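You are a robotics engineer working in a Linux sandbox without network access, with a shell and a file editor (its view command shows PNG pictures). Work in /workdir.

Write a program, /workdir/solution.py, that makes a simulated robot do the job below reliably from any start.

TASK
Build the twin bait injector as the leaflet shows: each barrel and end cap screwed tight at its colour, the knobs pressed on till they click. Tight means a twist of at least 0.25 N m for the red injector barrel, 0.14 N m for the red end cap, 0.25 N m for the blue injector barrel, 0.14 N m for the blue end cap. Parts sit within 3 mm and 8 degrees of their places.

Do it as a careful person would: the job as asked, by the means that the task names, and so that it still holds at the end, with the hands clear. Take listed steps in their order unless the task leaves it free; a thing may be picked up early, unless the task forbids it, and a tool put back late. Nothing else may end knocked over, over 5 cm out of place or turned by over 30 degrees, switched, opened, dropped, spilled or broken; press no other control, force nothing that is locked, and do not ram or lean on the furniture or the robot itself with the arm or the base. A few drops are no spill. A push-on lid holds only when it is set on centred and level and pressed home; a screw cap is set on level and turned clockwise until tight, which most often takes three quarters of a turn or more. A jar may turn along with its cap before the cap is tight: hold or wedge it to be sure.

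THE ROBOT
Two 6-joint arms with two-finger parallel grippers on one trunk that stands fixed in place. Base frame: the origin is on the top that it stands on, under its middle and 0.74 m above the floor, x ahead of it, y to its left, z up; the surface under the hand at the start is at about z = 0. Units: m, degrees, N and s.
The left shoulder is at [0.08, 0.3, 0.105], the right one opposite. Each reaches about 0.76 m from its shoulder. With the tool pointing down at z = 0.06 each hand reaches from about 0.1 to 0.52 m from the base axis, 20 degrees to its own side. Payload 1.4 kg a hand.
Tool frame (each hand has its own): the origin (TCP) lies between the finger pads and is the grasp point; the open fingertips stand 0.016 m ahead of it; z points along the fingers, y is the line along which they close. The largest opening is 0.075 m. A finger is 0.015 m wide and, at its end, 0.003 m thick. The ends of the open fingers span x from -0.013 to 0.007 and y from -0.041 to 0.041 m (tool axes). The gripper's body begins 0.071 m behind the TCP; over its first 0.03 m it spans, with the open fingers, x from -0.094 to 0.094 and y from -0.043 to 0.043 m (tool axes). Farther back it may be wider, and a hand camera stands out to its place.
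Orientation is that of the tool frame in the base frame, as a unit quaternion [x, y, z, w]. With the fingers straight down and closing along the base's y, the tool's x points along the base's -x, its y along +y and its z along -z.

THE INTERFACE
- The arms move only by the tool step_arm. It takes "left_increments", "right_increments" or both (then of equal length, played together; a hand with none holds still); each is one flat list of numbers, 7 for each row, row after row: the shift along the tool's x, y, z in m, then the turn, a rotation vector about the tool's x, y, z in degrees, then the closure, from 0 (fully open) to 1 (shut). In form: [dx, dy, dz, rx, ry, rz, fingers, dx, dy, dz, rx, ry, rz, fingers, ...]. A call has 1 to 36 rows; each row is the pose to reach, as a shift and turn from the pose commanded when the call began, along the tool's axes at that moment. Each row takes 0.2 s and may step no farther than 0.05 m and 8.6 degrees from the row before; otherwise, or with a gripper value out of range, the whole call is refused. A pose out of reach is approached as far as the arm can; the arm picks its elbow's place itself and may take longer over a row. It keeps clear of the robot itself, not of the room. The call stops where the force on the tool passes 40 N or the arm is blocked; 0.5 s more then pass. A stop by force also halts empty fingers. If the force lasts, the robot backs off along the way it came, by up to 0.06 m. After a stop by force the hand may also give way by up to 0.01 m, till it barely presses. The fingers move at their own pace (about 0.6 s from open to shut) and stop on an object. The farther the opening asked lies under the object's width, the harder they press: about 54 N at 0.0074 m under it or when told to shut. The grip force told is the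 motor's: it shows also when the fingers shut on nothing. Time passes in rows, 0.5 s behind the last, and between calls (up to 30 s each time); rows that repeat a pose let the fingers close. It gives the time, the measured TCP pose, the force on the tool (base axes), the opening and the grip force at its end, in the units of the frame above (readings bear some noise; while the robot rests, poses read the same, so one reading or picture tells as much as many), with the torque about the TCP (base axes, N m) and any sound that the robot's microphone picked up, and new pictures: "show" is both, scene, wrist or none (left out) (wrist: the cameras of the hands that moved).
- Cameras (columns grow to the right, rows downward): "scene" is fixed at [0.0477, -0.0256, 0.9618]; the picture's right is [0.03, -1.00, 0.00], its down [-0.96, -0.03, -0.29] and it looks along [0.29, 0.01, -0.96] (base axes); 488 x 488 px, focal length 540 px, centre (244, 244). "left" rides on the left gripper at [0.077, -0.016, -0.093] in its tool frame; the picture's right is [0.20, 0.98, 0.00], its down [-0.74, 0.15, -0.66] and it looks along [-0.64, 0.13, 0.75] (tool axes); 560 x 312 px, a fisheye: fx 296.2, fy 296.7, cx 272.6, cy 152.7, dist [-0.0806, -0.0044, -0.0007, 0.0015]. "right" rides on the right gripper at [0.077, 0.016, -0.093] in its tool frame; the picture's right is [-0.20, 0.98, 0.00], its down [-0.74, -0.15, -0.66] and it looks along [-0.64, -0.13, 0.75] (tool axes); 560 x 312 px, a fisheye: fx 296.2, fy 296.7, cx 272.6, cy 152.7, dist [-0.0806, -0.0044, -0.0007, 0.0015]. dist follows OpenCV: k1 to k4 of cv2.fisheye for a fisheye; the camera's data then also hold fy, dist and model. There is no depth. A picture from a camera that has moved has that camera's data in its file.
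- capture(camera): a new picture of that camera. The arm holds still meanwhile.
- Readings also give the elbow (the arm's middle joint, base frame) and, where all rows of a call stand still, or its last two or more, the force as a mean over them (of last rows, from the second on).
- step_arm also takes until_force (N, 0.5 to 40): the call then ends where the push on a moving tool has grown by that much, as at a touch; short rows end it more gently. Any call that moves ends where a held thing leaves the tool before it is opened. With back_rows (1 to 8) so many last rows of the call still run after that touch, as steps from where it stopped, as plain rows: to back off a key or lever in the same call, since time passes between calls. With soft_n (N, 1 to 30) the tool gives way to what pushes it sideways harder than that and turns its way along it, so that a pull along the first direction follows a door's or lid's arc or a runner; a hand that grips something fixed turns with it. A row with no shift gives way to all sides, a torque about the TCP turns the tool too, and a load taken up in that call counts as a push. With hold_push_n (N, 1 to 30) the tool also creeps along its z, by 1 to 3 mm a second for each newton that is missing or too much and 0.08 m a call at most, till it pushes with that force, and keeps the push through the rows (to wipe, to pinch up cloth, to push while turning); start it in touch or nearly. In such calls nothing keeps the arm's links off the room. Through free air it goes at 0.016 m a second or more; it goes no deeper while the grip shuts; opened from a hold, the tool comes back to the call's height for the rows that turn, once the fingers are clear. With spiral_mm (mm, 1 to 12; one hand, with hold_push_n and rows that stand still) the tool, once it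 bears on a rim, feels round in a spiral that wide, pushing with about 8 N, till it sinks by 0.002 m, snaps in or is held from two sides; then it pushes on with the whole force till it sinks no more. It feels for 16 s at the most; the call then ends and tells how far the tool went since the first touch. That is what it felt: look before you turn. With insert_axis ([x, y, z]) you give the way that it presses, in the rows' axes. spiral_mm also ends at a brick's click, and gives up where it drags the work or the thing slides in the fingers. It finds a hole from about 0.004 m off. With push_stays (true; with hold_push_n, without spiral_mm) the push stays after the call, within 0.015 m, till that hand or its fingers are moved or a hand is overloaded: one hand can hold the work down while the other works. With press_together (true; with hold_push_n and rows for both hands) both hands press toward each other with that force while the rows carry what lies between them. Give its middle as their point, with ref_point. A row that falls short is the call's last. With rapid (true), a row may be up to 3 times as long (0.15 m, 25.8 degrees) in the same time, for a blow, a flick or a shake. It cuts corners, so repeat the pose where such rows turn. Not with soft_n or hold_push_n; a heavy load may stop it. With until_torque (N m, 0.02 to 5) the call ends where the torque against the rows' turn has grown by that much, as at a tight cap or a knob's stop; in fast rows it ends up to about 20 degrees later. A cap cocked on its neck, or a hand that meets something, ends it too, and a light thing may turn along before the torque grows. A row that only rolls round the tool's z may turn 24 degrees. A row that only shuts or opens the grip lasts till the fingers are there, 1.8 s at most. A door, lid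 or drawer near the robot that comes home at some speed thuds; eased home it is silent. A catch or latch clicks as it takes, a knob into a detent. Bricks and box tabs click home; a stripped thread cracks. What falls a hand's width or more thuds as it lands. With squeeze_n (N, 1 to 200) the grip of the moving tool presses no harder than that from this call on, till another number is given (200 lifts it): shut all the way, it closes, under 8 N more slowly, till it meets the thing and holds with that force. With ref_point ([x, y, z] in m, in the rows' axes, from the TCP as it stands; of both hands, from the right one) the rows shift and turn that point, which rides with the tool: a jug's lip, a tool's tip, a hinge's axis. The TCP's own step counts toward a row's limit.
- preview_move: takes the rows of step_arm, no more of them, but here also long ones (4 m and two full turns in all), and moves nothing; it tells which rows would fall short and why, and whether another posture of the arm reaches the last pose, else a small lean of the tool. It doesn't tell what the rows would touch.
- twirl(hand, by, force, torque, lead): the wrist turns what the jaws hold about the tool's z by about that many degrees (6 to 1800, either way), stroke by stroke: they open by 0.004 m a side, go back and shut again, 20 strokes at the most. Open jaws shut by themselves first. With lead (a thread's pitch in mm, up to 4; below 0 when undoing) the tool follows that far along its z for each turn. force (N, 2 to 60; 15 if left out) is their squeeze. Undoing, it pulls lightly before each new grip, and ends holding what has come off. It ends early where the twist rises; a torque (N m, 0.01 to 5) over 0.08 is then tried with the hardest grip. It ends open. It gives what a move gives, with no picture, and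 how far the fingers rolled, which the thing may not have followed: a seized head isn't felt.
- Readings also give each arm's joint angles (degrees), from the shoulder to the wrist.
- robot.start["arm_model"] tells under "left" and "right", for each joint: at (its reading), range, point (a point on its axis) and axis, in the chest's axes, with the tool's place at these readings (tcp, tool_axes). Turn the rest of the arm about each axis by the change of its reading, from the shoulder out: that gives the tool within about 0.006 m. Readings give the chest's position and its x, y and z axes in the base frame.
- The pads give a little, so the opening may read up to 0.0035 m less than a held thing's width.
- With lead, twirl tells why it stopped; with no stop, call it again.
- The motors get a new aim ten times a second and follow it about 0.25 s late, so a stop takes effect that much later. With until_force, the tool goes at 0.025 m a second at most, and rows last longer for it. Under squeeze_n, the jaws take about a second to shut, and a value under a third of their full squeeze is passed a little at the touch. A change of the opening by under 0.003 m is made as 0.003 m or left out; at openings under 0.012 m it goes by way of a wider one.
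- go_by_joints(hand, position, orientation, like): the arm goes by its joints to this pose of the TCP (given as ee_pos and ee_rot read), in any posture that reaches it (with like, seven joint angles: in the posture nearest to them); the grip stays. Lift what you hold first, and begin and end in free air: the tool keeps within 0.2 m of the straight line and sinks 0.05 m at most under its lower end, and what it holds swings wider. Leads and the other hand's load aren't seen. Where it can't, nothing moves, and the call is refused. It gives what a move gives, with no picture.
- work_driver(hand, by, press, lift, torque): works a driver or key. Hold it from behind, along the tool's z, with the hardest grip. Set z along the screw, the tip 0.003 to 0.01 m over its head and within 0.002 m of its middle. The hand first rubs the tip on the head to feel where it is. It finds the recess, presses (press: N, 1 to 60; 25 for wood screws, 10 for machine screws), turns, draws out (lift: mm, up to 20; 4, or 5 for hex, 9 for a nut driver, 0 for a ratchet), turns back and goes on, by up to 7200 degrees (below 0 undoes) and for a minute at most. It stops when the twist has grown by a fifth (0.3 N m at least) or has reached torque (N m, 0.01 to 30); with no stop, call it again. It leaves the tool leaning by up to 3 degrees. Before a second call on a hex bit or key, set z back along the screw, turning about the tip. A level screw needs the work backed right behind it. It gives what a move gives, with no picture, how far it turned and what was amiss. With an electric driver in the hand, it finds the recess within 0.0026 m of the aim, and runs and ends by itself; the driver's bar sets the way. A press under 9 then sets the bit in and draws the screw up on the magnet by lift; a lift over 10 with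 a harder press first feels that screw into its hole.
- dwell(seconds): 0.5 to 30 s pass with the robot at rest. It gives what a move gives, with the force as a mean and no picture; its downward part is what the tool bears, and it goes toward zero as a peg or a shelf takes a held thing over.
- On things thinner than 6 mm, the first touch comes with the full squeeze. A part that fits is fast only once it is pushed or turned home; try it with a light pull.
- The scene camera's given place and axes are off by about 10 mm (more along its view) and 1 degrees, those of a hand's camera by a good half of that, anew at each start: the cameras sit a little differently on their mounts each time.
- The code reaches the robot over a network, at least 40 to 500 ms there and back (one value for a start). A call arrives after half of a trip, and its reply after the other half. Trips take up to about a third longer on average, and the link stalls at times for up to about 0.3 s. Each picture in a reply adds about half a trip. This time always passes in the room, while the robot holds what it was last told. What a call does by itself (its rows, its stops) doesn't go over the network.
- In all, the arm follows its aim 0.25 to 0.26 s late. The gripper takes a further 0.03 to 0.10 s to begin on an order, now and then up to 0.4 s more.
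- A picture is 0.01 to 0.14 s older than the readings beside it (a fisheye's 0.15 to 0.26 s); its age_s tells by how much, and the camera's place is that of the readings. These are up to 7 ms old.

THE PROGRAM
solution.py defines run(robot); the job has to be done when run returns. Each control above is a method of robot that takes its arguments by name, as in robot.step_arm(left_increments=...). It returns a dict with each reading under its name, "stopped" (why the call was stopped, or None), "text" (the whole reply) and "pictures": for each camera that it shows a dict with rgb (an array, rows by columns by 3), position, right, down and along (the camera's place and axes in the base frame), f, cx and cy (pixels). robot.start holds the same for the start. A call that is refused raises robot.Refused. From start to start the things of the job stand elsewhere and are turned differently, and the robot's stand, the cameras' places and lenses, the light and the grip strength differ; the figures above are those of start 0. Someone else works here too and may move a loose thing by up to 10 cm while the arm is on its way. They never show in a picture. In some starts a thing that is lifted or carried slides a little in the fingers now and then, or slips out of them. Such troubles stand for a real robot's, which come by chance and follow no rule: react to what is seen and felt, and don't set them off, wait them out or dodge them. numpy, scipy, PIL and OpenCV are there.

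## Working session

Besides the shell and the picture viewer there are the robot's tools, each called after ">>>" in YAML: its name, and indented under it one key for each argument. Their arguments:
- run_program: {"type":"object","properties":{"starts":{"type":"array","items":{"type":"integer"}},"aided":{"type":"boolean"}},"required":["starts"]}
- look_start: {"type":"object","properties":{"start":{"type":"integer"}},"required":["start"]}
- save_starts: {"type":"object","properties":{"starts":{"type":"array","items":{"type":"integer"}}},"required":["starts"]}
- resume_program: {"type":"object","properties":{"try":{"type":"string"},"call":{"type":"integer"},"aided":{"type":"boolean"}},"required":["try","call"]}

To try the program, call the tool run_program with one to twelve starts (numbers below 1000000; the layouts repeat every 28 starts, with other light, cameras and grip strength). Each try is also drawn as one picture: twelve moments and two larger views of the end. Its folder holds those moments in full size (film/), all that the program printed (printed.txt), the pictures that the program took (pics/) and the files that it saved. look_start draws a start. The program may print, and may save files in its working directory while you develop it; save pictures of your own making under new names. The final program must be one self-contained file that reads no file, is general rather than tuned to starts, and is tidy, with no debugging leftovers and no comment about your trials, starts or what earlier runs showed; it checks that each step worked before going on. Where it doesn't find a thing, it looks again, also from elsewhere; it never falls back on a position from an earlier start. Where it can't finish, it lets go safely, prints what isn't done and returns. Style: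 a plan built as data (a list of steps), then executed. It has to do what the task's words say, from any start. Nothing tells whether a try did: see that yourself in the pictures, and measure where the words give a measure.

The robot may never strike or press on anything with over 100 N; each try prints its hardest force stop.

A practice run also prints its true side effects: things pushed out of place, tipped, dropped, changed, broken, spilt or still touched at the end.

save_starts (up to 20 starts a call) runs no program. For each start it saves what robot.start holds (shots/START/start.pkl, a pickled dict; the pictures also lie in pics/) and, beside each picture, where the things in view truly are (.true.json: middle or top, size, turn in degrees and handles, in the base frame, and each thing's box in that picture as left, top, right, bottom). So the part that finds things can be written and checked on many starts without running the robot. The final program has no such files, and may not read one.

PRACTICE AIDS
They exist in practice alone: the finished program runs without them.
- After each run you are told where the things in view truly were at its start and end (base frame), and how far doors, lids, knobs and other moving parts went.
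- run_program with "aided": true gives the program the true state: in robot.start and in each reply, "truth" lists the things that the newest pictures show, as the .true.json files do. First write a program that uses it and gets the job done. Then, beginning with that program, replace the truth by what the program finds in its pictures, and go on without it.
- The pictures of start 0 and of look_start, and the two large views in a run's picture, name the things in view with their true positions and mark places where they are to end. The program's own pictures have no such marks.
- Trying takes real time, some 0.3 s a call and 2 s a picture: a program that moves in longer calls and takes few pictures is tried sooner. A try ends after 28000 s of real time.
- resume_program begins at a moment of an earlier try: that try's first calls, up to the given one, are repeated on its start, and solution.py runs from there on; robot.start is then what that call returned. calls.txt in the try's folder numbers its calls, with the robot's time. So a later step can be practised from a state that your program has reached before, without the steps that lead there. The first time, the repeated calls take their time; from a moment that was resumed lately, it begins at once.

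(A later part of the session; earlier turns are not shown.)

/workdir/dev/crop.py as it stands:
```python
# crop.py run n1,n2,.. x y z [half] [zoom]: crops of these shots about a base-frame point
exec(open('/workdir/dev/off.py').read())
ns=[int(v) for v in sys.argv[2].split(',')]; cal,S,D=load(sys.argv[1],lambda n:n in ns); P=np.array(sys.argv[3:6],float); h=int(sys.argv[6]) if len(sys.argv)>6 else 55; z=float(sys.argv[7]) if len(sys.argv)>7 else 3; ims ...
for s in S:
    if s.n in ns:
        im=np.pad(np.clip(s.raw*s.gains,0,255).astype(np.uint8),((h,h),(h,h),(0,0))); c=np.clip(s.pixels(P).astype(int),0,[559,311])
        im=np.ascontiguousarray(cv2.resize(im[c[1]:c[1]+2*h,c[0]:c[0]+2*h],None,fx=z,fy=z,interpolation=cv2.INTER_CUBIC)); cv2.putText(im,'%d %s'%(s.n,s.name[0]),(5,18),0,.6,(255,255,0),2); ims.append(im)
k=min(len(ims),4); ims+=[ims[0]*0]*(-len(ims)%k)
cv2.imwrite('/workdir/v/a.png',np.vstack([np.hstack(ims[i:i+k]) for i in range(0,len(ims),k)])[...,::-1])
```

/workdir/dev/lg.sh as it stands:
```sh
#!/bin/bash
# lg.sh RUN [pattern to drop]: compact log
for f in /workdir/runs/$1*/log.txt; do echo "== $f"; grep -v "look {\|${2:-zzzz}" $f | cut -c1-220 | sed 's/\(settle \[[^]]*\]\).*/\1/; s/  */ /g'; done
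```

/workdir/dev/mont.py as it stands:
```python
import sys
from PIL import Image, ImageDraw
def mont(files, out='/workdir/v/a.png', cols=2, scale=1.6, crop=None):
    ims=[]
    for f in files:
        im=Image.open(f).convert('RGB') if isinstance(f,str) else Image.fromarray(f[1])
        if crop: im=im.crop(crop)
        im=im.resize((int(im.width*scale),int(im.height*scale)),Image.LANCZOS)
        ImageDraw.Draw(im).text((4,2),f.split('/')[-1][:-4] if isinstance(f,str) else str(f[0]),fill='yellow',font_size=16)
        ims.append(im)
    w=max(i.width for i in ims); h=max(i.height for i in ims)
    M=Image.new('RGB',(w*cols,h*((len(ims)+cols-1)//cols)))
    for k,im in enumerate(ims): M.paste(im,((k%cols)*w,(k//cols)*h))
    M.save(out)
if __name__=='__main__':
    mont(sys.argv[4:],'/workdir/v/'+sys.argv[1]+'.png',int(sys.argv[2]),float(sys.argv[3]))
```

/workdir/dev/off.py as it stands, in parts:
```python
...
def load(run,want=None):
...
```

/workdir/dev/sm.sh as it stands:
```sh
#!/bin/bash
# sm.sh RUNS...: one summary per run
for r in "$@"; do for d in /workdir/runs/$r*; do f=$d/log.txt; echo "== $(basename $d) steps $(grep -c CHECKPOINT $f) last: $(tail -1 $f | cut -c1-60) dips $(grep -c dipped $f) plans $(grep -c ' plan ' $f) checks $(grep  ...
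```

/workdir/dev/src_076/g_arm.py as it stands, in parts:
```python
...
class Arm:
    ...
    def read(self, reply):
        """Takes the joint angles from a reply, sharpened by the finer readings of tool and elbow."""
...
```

```bash
cd /workdir; python3 dev/final.py | tail -1; cp solution.py dev/solution_078.py; cp -r src dev/src_078; dev/sm.sh 078; for s in 173 181 190; do echo "=== $s"; dev/lg.sh 078_start$s | awk '/STEP fit rod at blue/{p=1} /STEP fit red cap/{p=0} p' | grep -v "settle\|guides\|reconsider" | cut -c1-170 | head -50; done
```

```text
[]
== 078_start173 steps 22 last: 1173  2853  278 CHECKPOINT 1173 clear hands 214 dips 15 plans 21 checks 25
 367   923  152 TROUBLE fit red barrel Failure('the red barrel was not gripped') 
 693  1720  208 TROUBLE fit rod at blue Failure('the rod at blue does not sit in its place') 
== 078_start181 steps 22 last: 1226  3140  290 CHECKPOINT 1226 clear hands 233 dips 21 plans 21 checks 22
 117   329   82 TROUBLE fit insert at blue Failure('the insert at blue is not where it was') 
 643  1699  192 TROUBLE fit rod at blue Failure('the rod at blue does not sit in its place') 
 704  1842  205 TROUBLE fit red cap Slip('stopped in row 11 (left hand): the held thing left the tool; the commanded pose is now the measured one') 
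== 078_start182 steps 22 last:  948  2179  218 CHECKPOINT 948 clear hands 240 dips 14 plans 16 checks 18
== 078_start183 steps 22 last:  945  2381  213 CHECKPOINT 945 clear hands 242 dips 16 plans 16 checks 20
 358   951  134 TROUBLE fit blue barrel Slip('stopped in row 16 (right hand): the held thing left the tool; the commanded pose is now the measured one') 
== 078_start184 steps 22 last:  938  2132  215 CHECKPOINT 938 clear hands 245 dips 14 plans 17 checks 18
== 078_start185 steps 22 last: 1139  2654  249 CHECKPOINT 1139 clear hands 242 dips 14 plans 21 checks 20
 353   892  137 TROUBLE fit blue barrel Slip('stopped in row 6 (right hand): the held thing left the tool; the commanded pose is now the measured one') 
 413  1020  148 TROUBLE fit blue barrel Failure('the blue barrel was not gripped') 
 834  1992  207 TROUBLE fit blue cap Slip('stopped in row 6 (right hand): the held thing left the tool; the commanded pose is now the measured one') 
== 078_start186 steps 22 last: 1074  2428  238 CHECKPOINT 1074 clear hands 216 dips 15 plans 17 checks 21
 263   638  129 TROUBLE fit red barrel Slip('stopped in row 11 (left hand): the held thing left the tool; the commanded pose is now the measured one') 
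== 078_start187 steps 22 last: 1162  3140  277 CHECKPOINT 1162 clear hands 244 dips 14 plans 24 checks 22
 606  1695  178 TROUBLE fit rod at red Slip('stopped in row 11 (left hand): the held thing left the tool; the commanded pose is now the measured one') 
== 078_start188 steps 22 last: 1283  2913  290 CHECKPOINT 1283 clear hands 242 dips 14 plans 20 checks 30
 218   524  105 TROUBLE fit ring at blue Failure('the ring at blue does not sit in its place') 
 310   754  142 TROUBLE fit ring at blue NoWay('no grip was found for the ring at blue') 
 437  1028  175 TROUBLE fit ring at blue Failure('the ring at blue does not sit in its place') 
443:thud 
== 078_start189 steps 22 last:  936  2254  292 CHECKPOINT 936 clear hands 216 dips 14 plans 16 checks 21
== 078_start190 steps 22 last: 1417  3222  307 CHECKPOINT 1417 clear hands 243 dips 17 plans 21 checks 25
 225   550  103 TROUBLE fit ring at blue Failure('the ring at blue is not seen in the fingers') 
 685  1646  193 TROUBLE fit rod at blue Failure('the rod at blue is not where it was') 
 771  1849  217 TROUBLE fit rod at blue Failure('the rod at blue does not sit in its place') 
 991  2299  244 TROUBLE fit blue cap Failure('the block is not where it was') 
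1229  2801  266 TROUBLE fit link Failure('the link jams on its way down') 
== 078_start191 steps 22 last: 1133  3002  256 CHECKPOINT 1133 clear hands 219 dips 18 plans 19 checks 18
  58   162   47 TROUBLE bring block Slip('stopped in row 24 (right hand): the held thing left the tool; the commanded pose is now the measured one') 
 914  2433  207 TROUBLE fit link Slip('stopped in row 13 (right hand): the held thing left the tool; the commanded pose is now the measured one') 
=== 173
 660 1634 194 STEP fit rod at blue
 665 1647 197 inspect rod at blue 2 0.78 0.37 [ 422.44 -122.73 13.09] 0.09 -54.66
 665 1647 199 plan rod at blue right 0.16 True [209.5 5.34 57.2 ] [ 28.96 0. 79.69 -0. -155. -0. ]
 667 1656 199 take rod at blue 0.6 [ 0. 0. -0.] [ 0.19 -1. -0.42]
 670 1664 199 gripped 10.9 23.5 11.8 [-1.33 0. -0.77 0. 0.35 0. ]
 672 1667 199 held 0.78 [-1.04 1.29 0.26 0.54 0.05 -0.01]
 677 1678 201 held 0.76 [ 0.37 -0.81 -0.11 -0.5 0.23 -0. ]
 681 1684 201 held 0.82 [ 0.48 0.37 -0.05 -0.16 -0.17 -0.01]
 684 1693 201 dipped 65.5 -5.61 [-1.24 -0.02 0.45 0.08 1.27 0.03]
 685 1699 201 lowered 1.2 [ 0.81 0.01 -0.39 0.07 0.05 0.06]
 689 1704 204 check rod at blue 0.61 [-2.73 1.62 0.35 0.98 1.61 0.25] 
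 692 1713 207 check rod at blue 0.46 [-3.33 0.98 3.7 1.72 3.9 0. ] 
 693 1720 208 TROUBLE fit rod at blue Failure('the rod at blue does not sit in its place') 
 736 1805 212 STEP fit rod at blue
 740 1813 213 check rod at blue 0.75 [-0.11 0.83 0.45 0.92 0.57 -0.01] 
 740 1813 213 CHECKPOINT 740 fit rod at blue 214
=== 181
 611 1609 176 STEP fit rod at blue
 616 1624 178 inspect rod at blue 2 0.66 0.3 [ 410.98 -357.64 12.29] 0.64 34.18
 616 1624 179 plan rod at blue right 0.6 True [203.61 -75.57 57.2 ] [ 22.68 0. 82.3 -0. -160. -0. ]
 618 1633 180 take rod at blue 0.82 [-0. 0. 0.] [-1.07 -0.37 -0.04]
 621 1642 180 gripped 11.0 28.6 11.8 [-0.69 0. -0.46 0. 0.11 0. ]
 623 1645 180 held 0.81 [-0.58 0.13 0.26 -0.08 0.2 0.01]
 628 1657 184 held 0.87 [ 0.65 1.96 -0.19 0.07 -0.01 0.01]
 632 1666 186 held 0.56 [-0.86 0.87 1.04 0. -0.39 0.01]
 634 1674 186 dipped 65.5 -7.93 [-1.29 0.01 0.35 -0.19 1.79 0.04]
 635 1680 186 lowered 2.05 [ 1.7 0.4 -0.62 -0.17 0.19 0.22]
 639 1685 189 check rod at blue 0.47 [ 6.21 -5.86 3.7 -1.69 -1.4 0.15] 
 642 1692 191 check rod at blue 0.52 [-9.61 2.73 4.05 6.73 12.47 0.66] 
 643 1699 192 TROUBLE fit rod at blue Failure('the rod at blue does not sit in its place') 
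 686 1789 200 seek rod at blue 0.23 [361.9 380.16 71. ]
 686 1789 200 STEP fit rod at blue
 690 1801 201 check rod at blue 0.68 [-0.11 0.4 -0.32 0.05 -0.09 0.01] 
 690 1801 201 CHECKPOINT 690 fit rod at blue 233
=== 190
 678 1626 188 STEP fit rod at blue
 683 1640 190 inspect rod at blue 2 0.72 0.24 [ 389.12 -132.76 13.7 ] 1.1 -176.89
 683 1640 193 plan rod at blue right 0.16 True [207.05 65.3 57.2 ] [ 28.96 0. 79.69 -0. -155. -0. ]
 685 1646 193 TROUBLE fit rod at blue Failure('the rod at blue is not where it was') 
 728 1727 198 STEP fit rod at blue
 732 1741 200 inspect rod at blue 2 0.45 0.16 [ 386.96 -133.69 15.9 ] 4.5 170.76
 734 1747 202 inspect rod at blue 3 0.34 0.22 [ 387.17 -133.85 13.15] 1.04 11.13
 736 1753 203 inspect rod at blue 4 0.44 0.15 [ 389.01 -133.17 13.77] 0.2 166.39
 738 1760 205 inspect rod at blue 5 0.61 0.16 [ 389.39 -133.2 13.3 ] 0.35 163.67
 738 1760 207 plan rod at blue right 0.73 True [207.51 65.09 57.2 ] [ 28.96 0. 79.69 -0. -155. -0. ]
 740 1769 208 take rod at blue 0.74 [ 0. -0. -0.] [-1.69 -0.05 -0.23]
 744 1780 208 gripped 10.9 24.1 11.8 [-0.65 0. 0.03 0. -0.03 0. ]
 746 1783 209 held 0.8 [ 2.22 0.83 1.03 -0.08 -0.64 0. ]
 751 1795 210 held 0.75 [ 0.12 1.45 -0.14 0.3 1.21 0.01]
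 755 1799 210 held 0.66 [-1.26 -1. -0.11 0.03 0.02 -0. ]
 762 1821 210 dipped 65.5 -7.51 [ 0.85 0.23 -0.64 0.41 1.56 -0.61]
 763 1826 210 lowered 0.35 [ 2.04 0.24 -1.04 -0.03 0.41 0.01]
 767 1836 213 check rod at blue 0.5 [-1.52 -2.56 -0.9 -0.86 0.55 -0.11] 
 770 1841 216 check rod at blue 0.49 [ 1.71 -4.35 0.5 -2.48 -2.09 -0.32] 
 771 1849 217 TROUBLE fit rod at blue Failure('the rod at blue does not sit in its place') 
 814 1929 221 STEP fit rod at blue
 818 1936 222 check rod at blue 0.69 [ 0.26 2.01 -1.96 1.96 -0.29 0.02] 
 818 1936 222 CHECKPOINT 818 fit rod at blue 243
```

```bash
cd /workdir; cat src/k_skills.py; sed -n 1,60p src/j_grips.py
```

```text
# ---------------------------------------------------------------- handling

BLOCK_WEIGHT, BLOCK_WIDTH = 11.0, 48.5
BLOCK_SKIN = skin(BLOCK.solids[:2], 8.0)
SCREWING = {"barrel": (32.7, 77.0, 40.0), "cap": (41.6, 16.0, 60.0)}
BLOCK_GRIPS = np.array([rz(end) @ shift(along, 0, 28 + abs(tilt) / 6) @ DOWN @ rz(spin) @ ry(tilt)
                        for along, spin, tilt in ((17, 0, 0), (17, 0, 18), (20, 0, -18), (23, 180, 18)) for end in (0, 180)])


def block_is_handy(x, y, yaw):
    """Whether the block stands where the hands can turn both end caps."""
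    return 186 < x < 250 - 0.3 * abs(y) and abs(y) < 58 and abs(abs(wrap(yaw)) - 90) < 20


def between_fingers(grip, kind):
    """The grip once the closing fingers have centred the part and squared it to their faces."""
    if kind.round:
        squared = ry(np.degrees(np.arctan2(grip[0, 2], grip[2, 2])))
    else:
        across = grip[:3, np.argmax(np.abs(grip[1, :3]))]
        squared = turning(across, np.array([0, np.sign(across[1]), 0])) @ grip
    return frame(squared[:3, :3], apply(grip, kind.shape.centre) * [1, 0, 1]) @ shift(*-kind.shape.centre)


class Descent:
    """The line along which a held part goes down to its seat, in the spin of a given pose."""

    def __init__(self, bench, arm, pose):
        self.bench, self.arm, self.part, self.first_grip = bench, arm, arm.held, arm.grip
        self.spin = inv(self.seat) @ pose
        self.spin[2, 3], self.aside = 0, np.zeros(2)

    @property
    def seat(self):
        return self.bench.seat(self.part)

    @property
    def height(self):
        return (inv(self.seat) @ self.arm.tool @ self.arm.grip)[2, 3]

    def tool(self, height):
        return self.seat @ shift(*self.aside, height) @ self.spin @ inv(self.arm.grip)

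    def settle(self, height, within, tries, above):
        self.arm.settle(self.tool(height), within, tries, above, self.arm.grip[:3, 3])


class Thread:
    """The poses of a hand that turns a part about the axis of its seat, by their clockwise roll."""

    def __init__(self, bench, arm, part):
        self.bench, self.arm, self.part = bench, arm, part
        self.width, self.height, self.hover, self.aside = *SCREWING[part.kind.name], 0.0
        self.obstacles = bench.obstacles(part)
        rolls = np.arange(-129, 130, 3.0)
        q = arm.joints(self.tools(rolls))
        sound = joint_room(q) > 5.5
        sound[sound] = arm.room(q[sound], hand_cloud(arm.side, self.width + 11), self.obstacles, 4) >= 7
        run = max((run[sound[run]] for run in np.split(np.arange(len(rolls)), np.flatnonzero(~sound))), key=len)
        if len(run) < 12:
            raise NoWay(f"the {arm.name} hand has no room to turn the {part.name}")
        self.first, self.last = rolls[run[[0, -1]]]
        self.easiest = np.clip(0, self.first, self.last - 20)

    @property
    def axis(self):
        place = self.bench.seat(self.part)[:3, 3]
        return shift(*place) @ rz(heading(place - [60, 300 * self.arm.side, 0]))

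    @property
    def roll(self):
        return -heading(-(inv(self.axis) @ self.arm.tool)[:3, 0])

    def tools(self, rolls):
        return self.axis @ rz(-np.asarray(rolls)) @ shift(self.aside, 0, self.height) @ DOWN

    def path(self, roll):
        return self.arm.joints(self.tools(np.linspace(self.roll, roll, int(abs(roll - self.roll) / 7.2) + 3)[1:]))

    def release(self):
        self.arm.jaws(self.width + 11)
        self.arm.retrack()

    def grip(self, roll, squeeze):
        """Rolls the open fingers round the part and closes them on it."""
        arm, self.aside = self.arm, 0.0
        arm.follow(self.path(roll), rest=3)
        self.bench.calibration.loosen("block", (0.5, 0.5, 0.4))
        self.bench.look(arm)
        if norm(arm.tool[:3, 3] - self.tools(roll)[:3, 3]) > 1.5:
            arm.settle(self.tools(roll), 1.0, 3)
        arm.jaws(0, squeeze)
        if not -4 < arm.width - self.width < 2:
            raise Failure(f"the {self.part.name} was not gripped for turning")
        self.aside = (rz(self.roll) @ inv(self.axis) @ arm.tool)[0, 3]

    def stroke(self):
        """Turns the part as far as the hand can; false if the twist rises first."""
        try:
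            self.arm.follow(self.path(self.roll + 2.5), rest=1, force=-2 * UP)
            self.arm.follow(self.path(self.last), rest=0, force=-2 * UP, until_torque=0.13)
        except (Resistance, Slip):
            return False
        return True

    def tighten(self, twist):
        """Leans on the part and strains the wrist to well over this twist; true if the part withstands it."""
        arm, borne = self.arm, []
        for share in (1.2, 1.8) + (2.4,) * 6:
            here, ahead = arm.joints(self.tools(self.roll + np.array([0, 5])))
            strain = np.clip((ahead - here) / 0.15, -1, 1) * LAG + arm.loading(here, -10 * UP, -share * twist * UP)
            with suppress(Slip):
                arm.play([here + strain] * 3)
            if not arm.tracked:
                break
            borne.append((arm.q[5] - arm.aim[5] - LAG[5]) * STIFFNESS[5] / twist)
            log("   tighten", share, borne[-1], self.roll, arm.reply[arm.name + "_ft_torque"], arm.reply["text"].split("chest axes")[1][62:])
            if sum(np.array(borne) > 1.7) >= 2:
                break
        return sum(np.array(borne) > 1.35) >= 2


# ---------------------------------------------------------------- choosing grips

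PAD = ConvexHull([(-5.2, 15.5), (6.5, 15.8), (6.7, -60), (-70, -60)]).equations
PAD_POINTS = [(0.5, 6), (0.5, 11), (-4, 9), (3, 12)]
RING_WALL, RING_ASIDE = 6.6, 14.7
HAND_CORNERS = {side: np.vstack([solid[ConvexHull(solid).vertices][::1 if len(solid) < 30 else 6]
                                 for solid in gripper_body(side)]) for side in (1, -1)}


class Handling:
    """How parts of a kind are gripped and fitted.

    Bands are the (radius, from, to) of the stretches that the fingers can press on. The part is
    clear of everything at `entry` above its seat, passes its tight fits at the `gates`, where it has
    `play` to each side, and is let go at `drop`, held with the tool at most `tilt` off its axis.
    Until it is screwed or pressed home, it rests `proud` of its seat.
    """

    def __init__(self, bands, squeeze, entry, gates, play, tilt, drop=0.0, proud=0.0, slack=0, step=2.0):
        self.bands, self.squeeze, self.entry, self.gates, self.play = bands, squeeze, entry, gates, play
        self.tilt, self.drop, self.proud, self.slack, self.step = tilt, drop, proud, slack, step


HANDLING = {
    "insert": Handling([(8.9, 11, 19), (4.9, 1, 11)], 15, entry=11, gates=[11], play=1.2, tilt=45, drop=3, slack=5),
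    "ring": Handling([], 200, entry=25, gates=[], play=0.8, tilt=0, drop=25),
    "barrel": Handling([(19.2, 29.6, 41.7), (16.35, 0, 29.6), (16.35, 41.7, 85)], 30, entry=19, gates=[11], play=1.2, tilt=0,
                       drop=3, proud=4.6, step=6.0),
    "brace": Handling([(22, 0, 8)], 25, entry=43, gates=[43], play=0.7, tilt=20),
    "rod": Handling([(12.5, 0, 12), (5.9, 12, 92)], 25, entry=65.5, gates=[65.5], play=0.6, tilt=40, step=8.0),
    "cap": Handling([(20.8, 0.4, 16)], 20, entry=55, gates=[26, 10], play=1.0, tilt=30, drop=4.4, proud=4.4, slack=20),
    "link": Handling([(9.9, 0, 8)], 25, entry=18, gates=[18], play=0.7, tilt=30),
    "knob": Handling([(12, 5, 17)], 30, entry=10, gates=[10], play=0.6, tilt=35, drop=3, slack=12)}


def inside_pad(points):
    """How far points in the tool's frame lie within the outline of a finger."""
    return -np.max(points[..., [0, 2]] @ PAD[:, :2].T + PAD[:, 2], -1)


def wall_grips(on_peg, slope):
    """A ring stays round only if it is taken by its wall; one that stands at a slope, by its highest stretch.

    On its peg there is next to no wall for the inner finger, so the outer one leans down to meet it.
    """
    lean, depths = (15, [0]) if on_peg else (slope, [0.5, 1.5, 2.5, 3.5]) if slope else (0, [-0.8, 0.2, 1.2])
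    side, depth = (grid.ravel() for grid in np.meshgrid([-1, 1], depths))
    tools = shift(0.5, side * RING_ASIDE, 2.2) @ DOWN @ rx(side * lean) @ shift(z=depth - 15.7)
    return inv(tools), np.full(len(side), RING_WALL), np.full(len(side), slope), 2.4 + depth / 2


def edge_grips(kind):
    """A bar that stands on its edge is taken by its faces."""
    half_width = kind.shape.corners[:, 1].max()
    roll, lean, depth = (grid.ravel() for grid in np.meshgrid([0, 180], [-20, 0, 20], [7, 10]))
    tools = shift(0, half_width - depth, kind.height / 2) @ rx(90) @ rz(roll) @ ry(lean) @ shift(z=-15.7)
    return inv(tools), np.full(len(roll), kind.height), np.full(len(roll), 90), depth / 5 - np.abs(lean) / 40
```

```bash
cd /workdir; dev/lg.sh 078_start188 | awk '/STEP fit ring at blue/{p=1} /STEP fit red barrel/{p=0} p' | grep -v "settle\|guides\|reconsider" | cut -c1-170; echo; dev/lg.sh 078_start190 | awk '/STEP fit blue cap/{p=1} /STEP fit knob at red/{p=0} p' | grep -v "settle\|guides\|stroke\|tighten" | cut -c1-170; echo; for d in runs/078*; do echo "$(basename $d) $(awk '/STEP screw/{if(l)printf "%s | ",l; l=""} /tighten/{l=l" "$6} END{print l}' $d/log.txt) clicks: $(grep ' press ' $d/log.txt | grep -c 'snap\|click')"; done
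```

```text
 171 418 93 STEP fit ring at blue
 176 430 95 inspect ring at blue 2 0.81 0 [ 234.39 -349.48 20.68] 0.35 68.19
 176 430 95 plan ring at blue right 1.68 True [210.03 -38.85 58.2 ] [ 0.5 -13.63 21.63 -0. -178.46 23.49]
 178 436 95 take ring at blue 0.78 [ 0. -0. 0.] [-0.59 0.03 -0.38]
 183 447 95 gripped 6.1 10.5 6.6 [ 0. -0. 0. -0. 0. 49.99]
 186 452 96 held 0.71 [ 0.63 -0.43 -1.37 1.62 -0.97 -0.16]
 191 465 99 held 0.57 [ 0.2 -0.24 0.04 -0.42 0.21 0.05]
 195 471 99 held 0.63 [ 0.08 0.38 0.35 0.34 -0.11 -0.05]
 206 502 100 worked 6.1 11.3
 208 504 100 worked 6.1 11.6
 210 507 100 worked 5.8 12.4
 214 510 102 check ring at blue 0.26 [ 0.07 -0. -0.54 -2.1 0.4 -0. ] 
 217 516 104 check ring at blue 0.33 [-0.11 0.13 -1.09 -0.2 0.49 -0. ] 
 218 524 105 TROUBLE fit ring at blue Failure('the ring at blue does not sit in its place') 
 261 606 111 seek ring at blue 0.41 [210.09 30.24 33.36]
 261 606 112 STEP fit ring at blue
 265 618 114 check ring at blue 0.48 [-0.14 -0.13 -0.67 -1.85 1.7 -0. ] 
 268 626 117 check ring at blue 0.41 [ 2.3 2.89 11.02 -43.34 -14.6 0.04] 
 274 648 122 inspect ring at blue 2 0.41 0 [210.23 30.6 33.87] 1.78 -176.24
 276 658 124 inspect ring at blue 3 0.37 0 [209.97 30.44 33.57] 1.56 -176.08
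 278 664 125 inspect ring at blue 4 0.36 0 [209.81 30.37 34.06] 0.75 -134.24
 280 669 127 inspect ring at blue 5 0.36 0 [209.67 30.4 33.64] 0.53 -108.67
 280 669 128 make room rod at red 0.37
 284 680 129 inspect rod at red 2 0.77 0.37 [440.84 189.83 12.76] 0.28 -146.81
 286 687 131 take rod at red 0.78 [ 0. -0. -0.] [-0.53 0.3 0.05]
 291 702 131 gripped 10.9 29.8 11.8 [-0.95 0. -1.08 0. 0.36 0. ]
 293 705 131 held 0.78 [ 3.08 0.41 0.58 0.5 -2.93 0.01]
 296 710 132 held 0.82 [-0.28 -0.18 0.44 -0.23 0.61 -0.01]
 304 731 136 inspect ring at blue 2 0.31 0.13 [209.89 30.33 32.62] 7.22 91.34
 306 738 138 inspect ring at blue 3 0.36 0 [209.81 30.49 33.93] 0.47 157.86
 308 748 140 inspect ring at blue 4 0.35 0 [209.7 30.38 33.85] 0.56 137.75
 310 754 142 inspect ring at blue 5 0.36 0 [209.6 30.43 33.82] 0.73 79.84
 310 754 142 TROUBLE fit ring at blue NoWay('no grip was found for the ring at blue') 
 353 837 147 STEP fit ring at blue
 357 846 149 check ring at blue 0.48 [-0.03 0.05 -1.01 -2.91 1.87 0.01] 
 360 854 152 check ring at blue 0.45 [ 3.67 0.15 2.49 -7.31 1.84 0.07] 
 370 888 156 pressed [-0.04 0.62 -0.3 ]
 371 890 156 pressed [ 0.17 0.16 -6.26]
 372 892 156 pressed [-0.22 1.17 -8.3 ]
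 375 895 157 check ring at blue 0.62 [ 2.25 3.4 14.44 -52.4 6.59 -0.04] 
 378 899 159 check ring at blue 0.45 [ 3.51 2.57 12.98 -47.07 10.06 0.04] 
 379 905 160 plan ring at blue right -2.39 False [ 279.24 -504.76 14.61] [ 0.5 -7.13 28.24 -0. -161.22 80.05]
 381 908 160 take ring at blue 0.58 [-2.15 2.68 3.25] [ 1.05 2.76 -0.51]
 385 916 160 gripped 5.4 9.8 6.6 [ 0. -0. -0. 0. -0. -178.05]
 388 920 161 held 0.63 [-2.24 -1.11 0.68 -0.36 0.91 1.13]
 391 928 161 held 0.67 [ 0.82 1.23 -0.2 0.36 -1.21 -1.58]
 399 945 162 inspect ring at blue 2 0.81 -0.16 [ 281.56 -497.07 -0.74] 0.2 23.6
 399 945 163 plan ring at blue right 4.81 True [209.75 -38.26 58.2 ] [ 0.5 14.7 18.7 -0. -180. -0. ]
 401 950 163 take ring at blue 0.71 [0. 0. 0.] [ 0.17 -0.23 -0.42]
 408 967 163 gripped 5.8 9.3 6.6 [ 0. 0. -0. -0. -0. 69.97]
 411 972 163 held 0.73 [ 0.66 0.09 1.48 0.5 -0.04 -0. ]
 416 987 167 held 0.7 [ 0.28 -0.22 1.13 0.74 -0.43 0. ]
 420 992 167 held 0.72 [-0.2 0.02 0.09 -0.51 0.59 -0.01]
 425 1004 168 worked 5.8 12.6
 427 1007 168 worked 5.8 12.2
 429 1009 168 worked 5.8 12.6
 433 1013 169 check ring at blue 0.32 [ 0.17 -0.49 1.57 -0.66 3.39 0. ] 
 436 1022 174 check ring at blue 0.31 [ 0.52 -0.44 0.75 -3.12 -1.09 0. ] 
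 437 1028 175 TROUBLE fit ring at blue Failure('the ring at blue does not sit in its place') 
 443 1043 175 heard thud
 480 1110 179 seek ring at blue 0.43 [ 364.95 -400.66 -0.41]
 480 1110 180 STEP fit ring at blue
 484 1120 181 check ring at blue 0.38 [-0.15 0.05 -0.81 -0.05 3.09 -0. ] 
 487 1127 184 check ring at blue 0.34 [-0.58 -0.03 -0.99 1.21 2.82 0. ] 
 493 1147 185 inspect ring at blue 2 0.78 0 [ 364.38 -400.18 -0.44] 0.27 8.15
 493 1147 185 plan ring at blue right 5.33 True [210.2 -38.18 58.2 ] [ 0.5 -14.7 18.7 -0. -180. -0. ]
 495 1151 186 take ring at blue 0.81 [-0. 0. -0.] [-0.11 -0.56 -0.41]
 499 1159 186 gripped 6.1 14.2 6.6 [ -0. -0. -0. 0. 0. 130.02]
 502 1164 186 held 0.7 [-0.54 0.31 3.59 6.69 0.44 0.02]
 507 1179 187 held 0.61 [ 0.11 -1.6 0.31 -0.81 -0.28 0.03]
 511 1184 188 held 0.62 [ 0.87 0.18 0.08 -1.09 -0.39 0.03]
 518 1203 188 worked 4.1 0.0
 522 1207 189 check ring at blue 0.76 [ 0.05 -0.16 0.21 1.9 1.19 -0. ] 
 523 1212 189 CHECKPOINT 523 fit ring at blue 242

 962 2230 236 STEP fit blue cap
 968 2246 238 inspect blue cap 2 0.71 0.54 [ 342.05 -217.29 11.77] 0.97 110.84
 968 2246 239 plan blue cap right -0.03 True [208.5 64.38 117.8 ] [ 6.42 0. 18.69 -0. -155. -0. ]
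 970 2250 240 take blue cap 0.8 [-0. 0. 0.] [-1. -1.12 -0.1 ]
 973 2258 240 (retrack) [-0. 0.46 0.48 -0.91 0. -0. ]
 977 2267 240 gripped 40.6 19.3 41.6 [ 1.03 0. -3.8 0. 0.37 0. ]
 979 2270 240 held 0.72 [-1.3 -0.01 -0.89 0.07 -1.15 -0. ]
 984 2282 243 held 0.57 [-0.93 -0.46 1.56 0.19 -0.15 0. ]
 991 2299 244 TROUBLE fit blue cap Failure('the block is not where it was') 
 998 2316 245 held 0.73 [ 0.12 0.33 -0.72 -0.15 0.18 -0. ]
1043 2401 249 STEP fit blue cap
1047 2412 250 inspect blue cap 2 0.87 0.62 [ 317.02 -445.23 3.26] 1.52 124.51
1047 2412 251 plan blue cap right 3.1 True [207.5 64.3 117.8] [ 3.92 0. 15.4 -0. -160. -0. ]
1049 2418 251 take blue cap 0.81 [ 0. -0. -0.] [ 2.65 2.36 -0.15]
1052 2425 251 (retrack) [-0. 1.09 0.76 -1.96 0. -0. ]
1056 2434 251 gripped 41.3 19.5 41.6 [ 1.83 0. -7.4 0. -0.16 0. ]
1058 2437 252 held 0.69 [-0.45 -0.12 -0.05 -0.08 -1.61 -0.01]
1063 2449 253 held 0.7 [-0.31 0.62 0.22 0.04 0.23 -0.01]
1069 2461 253 held 0.68 [-1.35 -0.37 0.25 0.58 0.77 -0.01]
1071 2467 253 dipped 26 -1.19 [ 0.36 0.42 -0.14 0.16 0.42 -0.17]
1074 2470 254 held 0.67 [ 0.11 0.24 0.17 0.18 0.16 -0.01]
1079 2485 254 dipped 26 -4.27 [ 0.03 -0.21 -0.02 -0.03 0.96 -0.12]
1083 2490 254 held 0.67 [-0.07 -0.22 0.51 0.5 -0.18 -0.01]
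1091 2514 254 dipped 10 -2.05 [ 1.44 0.16 -0.51 0.03 0.61 -0.11]
1094 2517 255 held 0.7 [-0.03 -0.36 -0.89 0.15 -0.25 0. ]
1100 2534 255 dipped 10 -3.23 [ 1.56 -0.05 -0.55 0.06 1.04 -0.25]
1101 2536 255 lowered -2.03 [ 3.05 -0.21 -1.06 -0.03 1.01 0.16]
1105 2540 255 check blue cap 0.82 [-0.9 0.02 4.11 -0.8 -0.31 -0.02] 
1106 2545 255 CHECKPOINT 1106 fit blue cap 243
1106 2545 255 STEP screw blue cap
1107 2550 256 screw blue cap left -123.0 -21.0 -41.0
1198 2731 260 check blue cap 0.89 [-0.22 -0.05 -0.32 0.24 0.42 -0.01] 
1198 2731 260 CHECKPOINT 1198 screw blue cap 243
1198 2731 260 STEP fit link
1204 2745 263 reconsider right 0.65 0.92 True [ 0.84 2.03 0.39 -0.09 -0.23 -0.53]
1204 2745 263 inspect link 2 0.81 0.3 [ 218.66 -201.64 20.16] 1.08 5.38
1204 2745 264 plan link right 0.74 True [207.8 29.66 149.2 ] [ 2.55 0. 11.64 -0. -160. -0. ]
1206 2750 264 take link 0.87 [-0. 0. 0.05] [ 0.08 2.97 -0.95]
1209 2758 264 (retrack) [-0. 0.03 0.78 -0.88 0. 0. ]
1213 2767 264 gripped 19.5 24.8 19.8 [ 0.44 0. -3.33 0.6 0. -180. ]
1215 2770 264 held 0.86 [ 0.8 -1.25 -0.14 0.22 0.37 -0.12]
1220 2781 266 held 0.65 [ 1.36 0.66 2.52 0.14 -0.54 0.09]
1224 2786 266 held 0.63 [ 0.49 0.87 -1.18 -0.03 -0.12 -0.02]
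1228 2798 266 dipped 18 -2.7 [ 0.11 0.53 -0.03 -0.08 0.4 -0.06]
1229 2801 266 lowered 14.41 [-0.22 0.54 0.07 0.74 -1.95 -0.3 ]
1229 2801 266 TROUBLE fit link Failure('the link jams on its way down') 
1237 2820 267 held 0.81 [-0.5 -0.59 0.2 -0.03 -2.35 -0.47]
1282 2905 270 STEP fit link
1286 2916 272 inspect link 2 0.15 -0.26 [ 331.24 -390.28 13.15] 84.97 85.2
1286 2916 272 seek link 0.59 [ 350.19 -390.25 11.65]
1290 2925 273 inspect link 2 0.41 0 [ 355.19 -384.44 11.6 ] 82.59 -88.71
1292 2931 274 inspect link 3 0.49 0.34 [ 354.47 -386.14 2.88] 3.74 89.05
1294 2936 275 inspect link 4 0.7 0.31 [ 355.31 -388.38 1.44] 1.61 81.93
1294 2936 276 plan link right 0.8 True [207.81 29.99 149.2 ] [ 5.05 0. 17.64 -0. -160. -0. ]
1296 2942 276 take link 0.86 [ 0. -0. -0.43] [-2.69 -1.13 -0.22]
1299 2950 276 (retrack) [-0.21 0.6 0.58 -1.46 0.49 0.12]
1303 2958 276 gripped 19.1 22.9 19.8 [ 2.73 -0. -4.47 -0. -0.62 0. ]
1305 2961 276 held 0.7 [ 0.17 0.58 -0.47 -0.01 -0.11 -0.74]
1310 2973 277 held 0.66 [-3.66 1.85 2.1 0.2 0.11 0.19]
1314 2978 278 held 0.7 [ 1.25 -0.72 -0.03 0.05 0.56 -0.11]
1319 2993 278 dipped 18 -7.19 [ 0.9 0.48 -0.35 -0.43 1.07 0.03]
1320 2996 278 lowered -0.53 [ 1.57 0.37 -0.57 -0.1 0.29 0.23]
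1324 3000 278 check link 0.78 [-1.17 -0.44 1.01 0.06 0.56 -0.55] 
1325 3005 278 CHECKPOINT 1325 fit link 243

078_start173  1.18 1.41 1.58 1.69 1.91 1.99 |  1.02 0.91 0.38 1.37 1.63 1.77 1.85 |  1.02 1.63 1.96 1.54 1.59 1.65 1.5 1.66 |  1.09 1.63 2.0 2.24 clicks: 2
078_start181  0.96 1.45 1.65 1.82 1.89 |  0.94 1.39 1.59 1.72 1.85 |  0.67 0.72 0.48 0.46 0.42 0.37 0.33 0.59 1.0 1.51 2.06 2.04 |  1.02 1.53 1.99 2.02 clicks: 2
078_start182  1.03 1.41 1.59 1.74 1.9 |  0.88 1.19 1.29 1.55 1.67 1.85 1.94 |  0.81 1.36 1.98 1.89 |  0.93 1.55 1.79 1.88 clicks: 2
078_start183  1.01 1.52 1.56 1.82 1.87 |  1.04 1.7 2.0 |  1.13 1.63 2.16 2.03 |  0.97 1.61 2.12 1.96 clicks: 2
078_start184  0.74 0.64 0.47 1.37 1.71 1.82 |  1.08 1.61 1.92 2.02 |  1.04 1.55 2.01 1.97 |  0.81 1.23 1.92 1.83 clicks: 2
078_start185  1.12 1.55 2.15 2.07 |  1.14 1.3 1.54 1.67 1.75 1.83 |  0.9 1.55 2.0 1.71 |  0.76 1.02 1.08 1.74 1.91 clicks: 2
078_start186  0.3 0.23 0.27 0.29 0.22 0.22 0.26 0.17 1.08 1.34 1.55 1.73 1.82 |  0.99 1.61 2.15 2.2 |  0.11 0.89 0.88 0.35 0.57 0.69 0.38 0.43 0.83 1.5 1.84 2.07 |  0.15 0.45 0.5 0.58 0.48 0.28 0.42 0.36 0.85 1.39 1.89 1.7 clicks: 2
078_start187  1.14 1.6 1.87 1.75 |  0.8 0.13 0.89 1.13 1.25 1.46 1.58 1.74 |  0.78 1.31 1.68 1.66 1.51 1.23 1.27 0.54 |  1.01 1.45 1.86 2.04 clicks: 2
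078_start188  1.09 1.7 1.88 1.92 |  1.01 1.53 2.08 2.13 |  0.97 0.8 0.63 0.56 0.74 0.79 0.52 0.4 0.91 1.5 1.66 1.89 2.04 |  0.92 1.47 2.0 1.84 clicks: 2
078_start189  0.34 0.4 0.41 0.44 0.34 0.42 0.44 0.4 1.04 1.55 1.89 1.94 |  1.02 1.59 1.72 1.92 |  0.71 0.27 0.38 1.66 2.0 2.04 |  0.89 1.56 2.14 1.85 clicks: 2
078_start190  0.23 0.19 0.2 0.2 0.09 0.19 0.04 0.17 0.93 1.0 1.15 1.45 1.59 1.76 1.83 |  1.08 1.32 1.48 1.64 1.87 2.02 |  1.26 1.68 2.28 2.21 |  1.0 1.56 1.61 1.48 1.53 1.58 1.27 1.79 clicks: 2
078_start191  1.01 1.51 1.74 1.84 |  1.02 1.55 1.7 1.85 1.97 |  0.81 1.32 1.36 1.33 1.63 1.51 1.63 1.55 |  0.84 1.58 2.0 2.13 clicks: 2
```

```bash
cd /workdir; for d in runs/07[1-8]*; do [ -f $d/log.txt ] && echo "$(basename $d) $(awk '/STEP fit ring/{if(l)printf "%s | ",l; l=""} /worked/{l=l" "$5"/"$6} END{print l}' $d/log.txt)"; done | grep / ; python3 - <<'E'
import sys; sys.argv=['x']
exec(open('/workdir/dev/off.py').read())
cal,S,D=load('078_start188',lambda n:192<=n<=218 or 418<=n<=437)
print([(s.n,s.name[0]) for s in S])
E
python3 dev/crop.py 078_start188 194,195,213,214,216,217,419,420,432,433,435,436 210 -38 65 60 2.5
```

```text
071_start105  5.9/10.7 3.9/0.1 |  4.2/0.0
071_start106  4.2/0.0 |  4.4/0.1
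071_start107  4.3/0.0 |  4.1/0.0
071_start108  4.0/0.0 |  4.0/0.0
071_start114  4.1/0.1 |  4.3/0.1
071_start115  4.0/0.1 |  4.3/0.1
071_start117  4.2/0.1 |  4.1/0.1
071_start120  4.2/0.1 |  4.2/0.1
071_start125  4.7/0.5 |  4.3/0.0
071_start128  4.1/0.1 |  4.1/0.0
071_start137  4.0/0.2 |  4.0/0.1
071_start138  4.2/0.1 |  4.5/0.0
074_start140  3.8/0.0 |  5.3/0.1
074_start142  5.3/0.0 |  4.6/0.0
074_start143  3.8/0.0 |  4.1/0.1
074_start148  4.4/0.0 |  4.2/0.0
074_start149  5.9/12.5 5.9/11.4 3.6/0.1 |  3.9/0.0
074_start153  4.1/0.0 |  4.1/0.0
074_start156  3.4/0.0 |  4.2/0.0
074_start159  4.0/0.0 |  4.6/0.1
074_start162  3.9/0.0 |  4.1/0.1
074_start165  4.3/0.0 |  4.3/0.0
074_start166  4.5/0.1 |  4.2/0.1
078_start173  4.4/0.1 |  3.6/0.1
078_start181  4.5/0.0 |  4.0/0.0
078_start182  4.4/0.0 |  4.2/0.0
078_start183  4.4/0.2 |  4.1/0.0
078_start184  4.1/0.0 |  4.1/0.0
078_start185  4.2/0.0 |  4.0/0.1
078_start186  4.2/0.0 |  4.0/0.2
078_start187  4.2/0.0 |  4.2/0.0
078_start188  4.1/0.0 |  6.1/11.3 6.1/11.6 5.8/12.4 |  5.8/12.6 5.8/12.2 5.8/12.6 |  4.1/0.0
078_start189  4.6/0.1 |  4.6/0.1
078_start190  4.3/0.2 |  3.9/0.1
078_start191  4.2/0.0 |  3.7/0.2
[(194, 'r'), (195, 'l'), (213, 'r'), (214, 'l'), (215, 'r'), (217, 'l'), (419, 'r'), (420, 'l'), (432, 'r'), (433, 'l'), (434, 'r'), (436, 'l')]
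```

View /workdir/v/a.png

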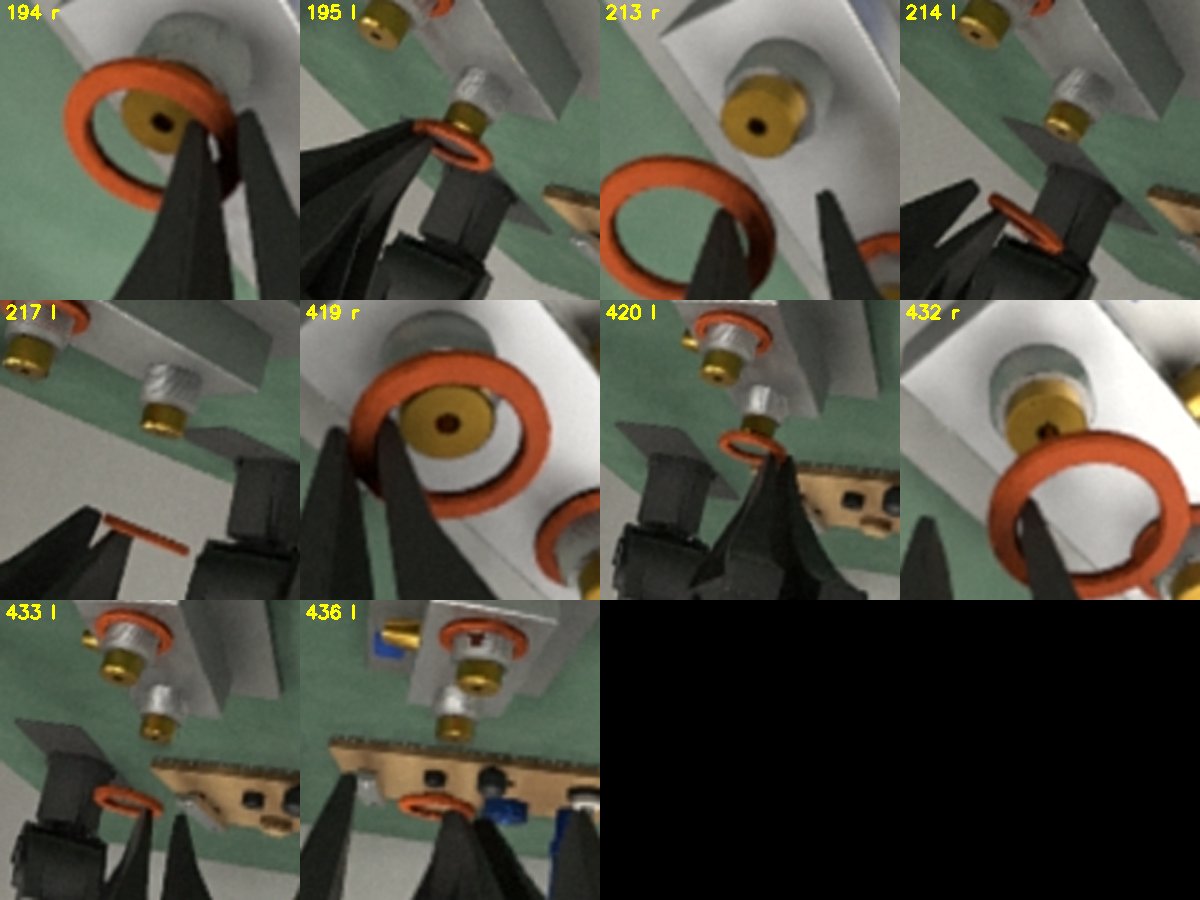

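```bash
cd /workdir; grep -n "def jaws" -A22 src/g_arm.py; grep -n "def play" -A45 src/g_arm.py; grep -n "def still_holds" -A12 src/g_arm.py; grep -n "def dip" -A14 src/g_arm.py;  grep -n "def hoist" -A14 src/g_arm.py; sed -n 198,214p runs/078_start188/calls.txt; awk '$1>=195 && $1<=212' runs/078_start188/log.txt | cut -c1-150
```

```text
94:    def jaws(self, opening, squeeze=None):
95-        self.opening = float(np.clip(opening, 0, OPEN))
96-        for _ in range(4):
97-            with suppress(Slip):
98-                return self.play([self.aim] * 2, **({"squeeze_n": squeeze} if squeeze else {}))
99-            log("   (jaws slip)", self.width)
100-
101-    def still_holds(self):
102-        self.jaws(self.opening)
103-        return self.width > max(self.held_width - 4, self.opening + 0.4)
104-
105-    def loading(self, q, force, torque=(0, 0, 0), point=(0, 0, 8)):
106-        """The extra aim that makes the arm exert a torque, and a force at a point of the tool's frame."""
107-        q = q + self.calibration.joint_error(self.name, q, 0.0, self.calibration.state)
108-        point = apply(forward(self.side, q), point)
109-        return joint_torques(self.side, q, point, np.asarray(force, float), np.asarray(torque, float)) / STIFFNESS
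110-
111-    def lead(self, path):
112-        """The aims that drag the joints along a path against their friction."""
113-        aims, reached, sense = [], self.q.copy(), np.zeros(6)
114-        for q, ahead in zip(path, list(path[1:]) + [path[-1]]):
115-            moving = np.abs(ahead - reached) > 0.12
116-            sense = np.where(moving, np.sign(ahead - reached), sense)
50:    def play(self, aims, **options):
51-        """Sends joint aims, a fifth of a second apart; steps that are too long are split."""
52-        rows, last = [], self.aim
53-        for aim in aims:
54-            step = untwist(inv(forward(self.side, last)) @ forward(self.side, aim))
55-            count = int(max(norm(step[:3]) / 44, norm(step[3:]) / 8, np.abs(aim - last).max() / 12)) + 1
56-            rows += [last + (aim - last) * (k + 1) / count for k in range(count)]
57-            last = aim
58-        for first in range(0, len(rows), 36):
59-            batch = np.array(rows[first:first + 36])
60-            steps = untwist(inv(forward(self.side, self.aim)) @ forward(self.side, batch)) / [1000, 1000, 1000, 1, 1, 1]
61-            increments = np.column_stack([steps, np.full(len(batch), 1 - self.opening / OPEN)])
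62-            self.read(self.robot.step_arm(**{f"{self.name}_increments": increments.ravel().tolist()}, **options))
63-            self.aim = batch[-1]
64-            reason = self.reply["stopped"]
65-            if reason:
66-                self.lose_track(self.reply)
67-                raise (Slip if "left the tool" in reason else Resistance if "torque grew" in reason else Failure)(reason)
68-            if "out of reach" in self.reply["text"]:
69-                log("   (short)", self.reply["text"].split("out of reach")[1][:150])
70-                self.aim, self.tracked = self.q.copy(), False
71-                raise Failure(f"the {self.name} arm fell short")
72-
73-    def check_free(self):
74-        """In free air the joints come to rest near their aims."""
75-        if np.max(np.abs(self.aim - self.q) - LAG) > 3.5:
76-            self.play([self.aim] * 3)
77-        if np.max(np.abs(self.aim - self.q) - LAG) > 3.5:
78-            raise Failure(f"the {self.name} hand is held up by something")
79-
80-    def lose_track(self, reply):
81-        """After a stop the motors of both arms aim at about where they are."""
82-        for arm in (self, self.mate):
83-            arm.read(reply)
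84-            arm.aim, arm.tracked = arm.q.copy(), False
85-
86-    def retrack(self):
87-        """Makes the motors' aim known again, if it is not, by a short move in free air."""
88-        if not self.tracked:
89-            tool = forward(self.side, self.aim)
90-            self.read(self.robot.go_by_joints(hand=self.name, position=(tool[:3, 3] / 1000).tolist(),
91-                                              orientation=Rotation.from_matrix(tool[:3, :3]).as_quat().tolist()))
92-            self.tracked = True
93-
94-    def jaws(self, opening, squeeze=None):
95-        self.opening = float(np.clip(opening, 0, OPEN))
101:    def still_holds(self):
102-        self.jaws(self.opening)
103-        return self.width > max(self.held_width - 4, self.opening + 0.4)
104-
105-    def loading(self, q, force, torque=(0, 0, 0), point=(0, 0, 8)):
106-        """The extra aim that makes the arm exert a torque, and a force at a point of the tool's frame."""
107-        q = q + self.calibration.joint_error(self.name, q, 0.0, self.calibration.state)
108-        point = apply(forward(self.side, q), point)
109-        return joint_torques(self.side, q, point, np.asarray(force, float), np.asarray(torque, float)) / STIFFNESS
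110-
111-    def lead(self, path):
112-        """The aims that drag the joints along a path against their friction."""
113-        aims, reached, sense = [], self.q.copy(), np.zeros(6)
175:    def dip(self, depth, point=FINGERTIPS):
176-        """Lowers a point by the shoulder alone, with the other joints braced for a light touch."""
177-        braced = np.where(SWINGING, self.aim, self.q + self.loading(self.q, -2.5 * UP))
178-        aims = [np.where(SHOULDER, self.q + LAG - share * depth / self.arc(point)[2], braced) for share in (0.3, 0.65, 1)]
179-        self.play(aims + aims[-1:] * 4)
180-
181-    def hoist(self, height):
182-        """Lifts the fingertips a little by the shoulder alone."""
183-        self.play([np.where(SHOULDER, self.q - LAG + height / self.arc(FINGERTIPS)[2], self.aim)] * 4)
184-
185-    def raised(self, tool, rise):
186-        """The pose so much higher, leaning outward as far as the arm needs to reach it."""
187-        outward = rz(heading(tool[:3, 3] - [60, 300 * self.side, 0]))
188-        pivot = shift(*tool[:3, 3]) @ outward
189-        poses = shift(z=rise) @ pivot @ ry(-np.arange(0, 60, 2.0)) @ inv(pivot) @ tool
181:    def hoist(self, height):
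182-        """Lifts the fingertips a little by the shoulder alone."""
183-        self.play([np.where(SHOULDER, self.q - LAG + height / self.arc(FINGERTIPS)[2], self.aim)] * 4)
184-
185-    def raised(self, tool, rise):
186-        """The pose so much higher, leaning outward as far as the arm needs to reach it."""
187-        outward = rz(heading(tool[:3, 3] - [60, 300 * self.side, 0]))
188-        pivot = shift(*tool[:3, 3]) @ outward
189-        poses = shift(z=rise) @ pivot @ ry(-np.arange(0, 60, 2.0)) @ inv(pivot) @ tool
190-        room = joint_room(self.joints(poses))
191-        return poses[np.argmax(np.minimum(room, 2.5))]
192-
193-    def rise(self, height, step=10.0, rest=0):
194-        """Goes straight up to a height of the tool, leaning outward where it has to."""
195-        tool = self.tool
198 481.0 s step_arm
199 484.0 s step_arm
200 487.1 s step_arm
201 490.1 s step_arm
202 493.1 s step_arm
203 496.1 s step_arm
204 499.2 s step_arm
205 500.4 s step_arm
206 501.6 s step_arm
207 502.9 s step_arm
208 504.1 s step_arm
209 505.4 s step_arm
210 506.6 s step_arm
211 507.6 s step_arm
212 510.5 s step_arm
213 510.6 s capture
214 510.9 s capture
 195   471   99   look {'block': 0.92} [210.05  -4.39 -89.97]
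 195   471   99   held 0.63 [ 0.08  0.38  0.35  0.34 -0.11 -0.05]
 196   475   99   settle [ 0.5  -0.26  0.96] [ 0.1  -0.14 -0.17  0.01  0.03  0.08]
 197   478   99   settle [-0.7   0.33  0.43] [ 0.1  -0.08 -0.2  -0.03  0.03  0.08]
 198   481   99   settle [0.49 0.43 0.73] [ 0.1  -0.04 -0.17 -0.02  0.03  0.08]
 199   484   99   settle [-0.46 -0.69  0.  ] [ 0.18  0.01 -0.21 -0.   -0.03  0.01]
 200   487   99   settle [-0.43  0.52  0.17] [ 0.18  0.08 -0.27  0.02 -0.09  0.01]
 201   490   99   settle [-0.17  0.61  0.49] [ 0.11 -0.01 -0.14 -0.15 -0.01  0.15]
 202   493   99   settle [-0.46  0.28  0.56] [ 0.09 -0.01 -0.14 -0.15 -0.03  0.12]
 203   496   99   settle [ 0.96 -0.27  0.38] [ 0.09 -0.02 -0.1  -0.11 -0.03  0.12]
 204   499  100   settle [ 0.4   0.16 -0.25] [ 0.09 -0.07 -0.09 -0.1  -0.03  0.12]
 206   502  100   worked 6.1 11.3
 208   504  100   worked 6.1 11.6
 210   507  100   worked 5.8 12.4
```

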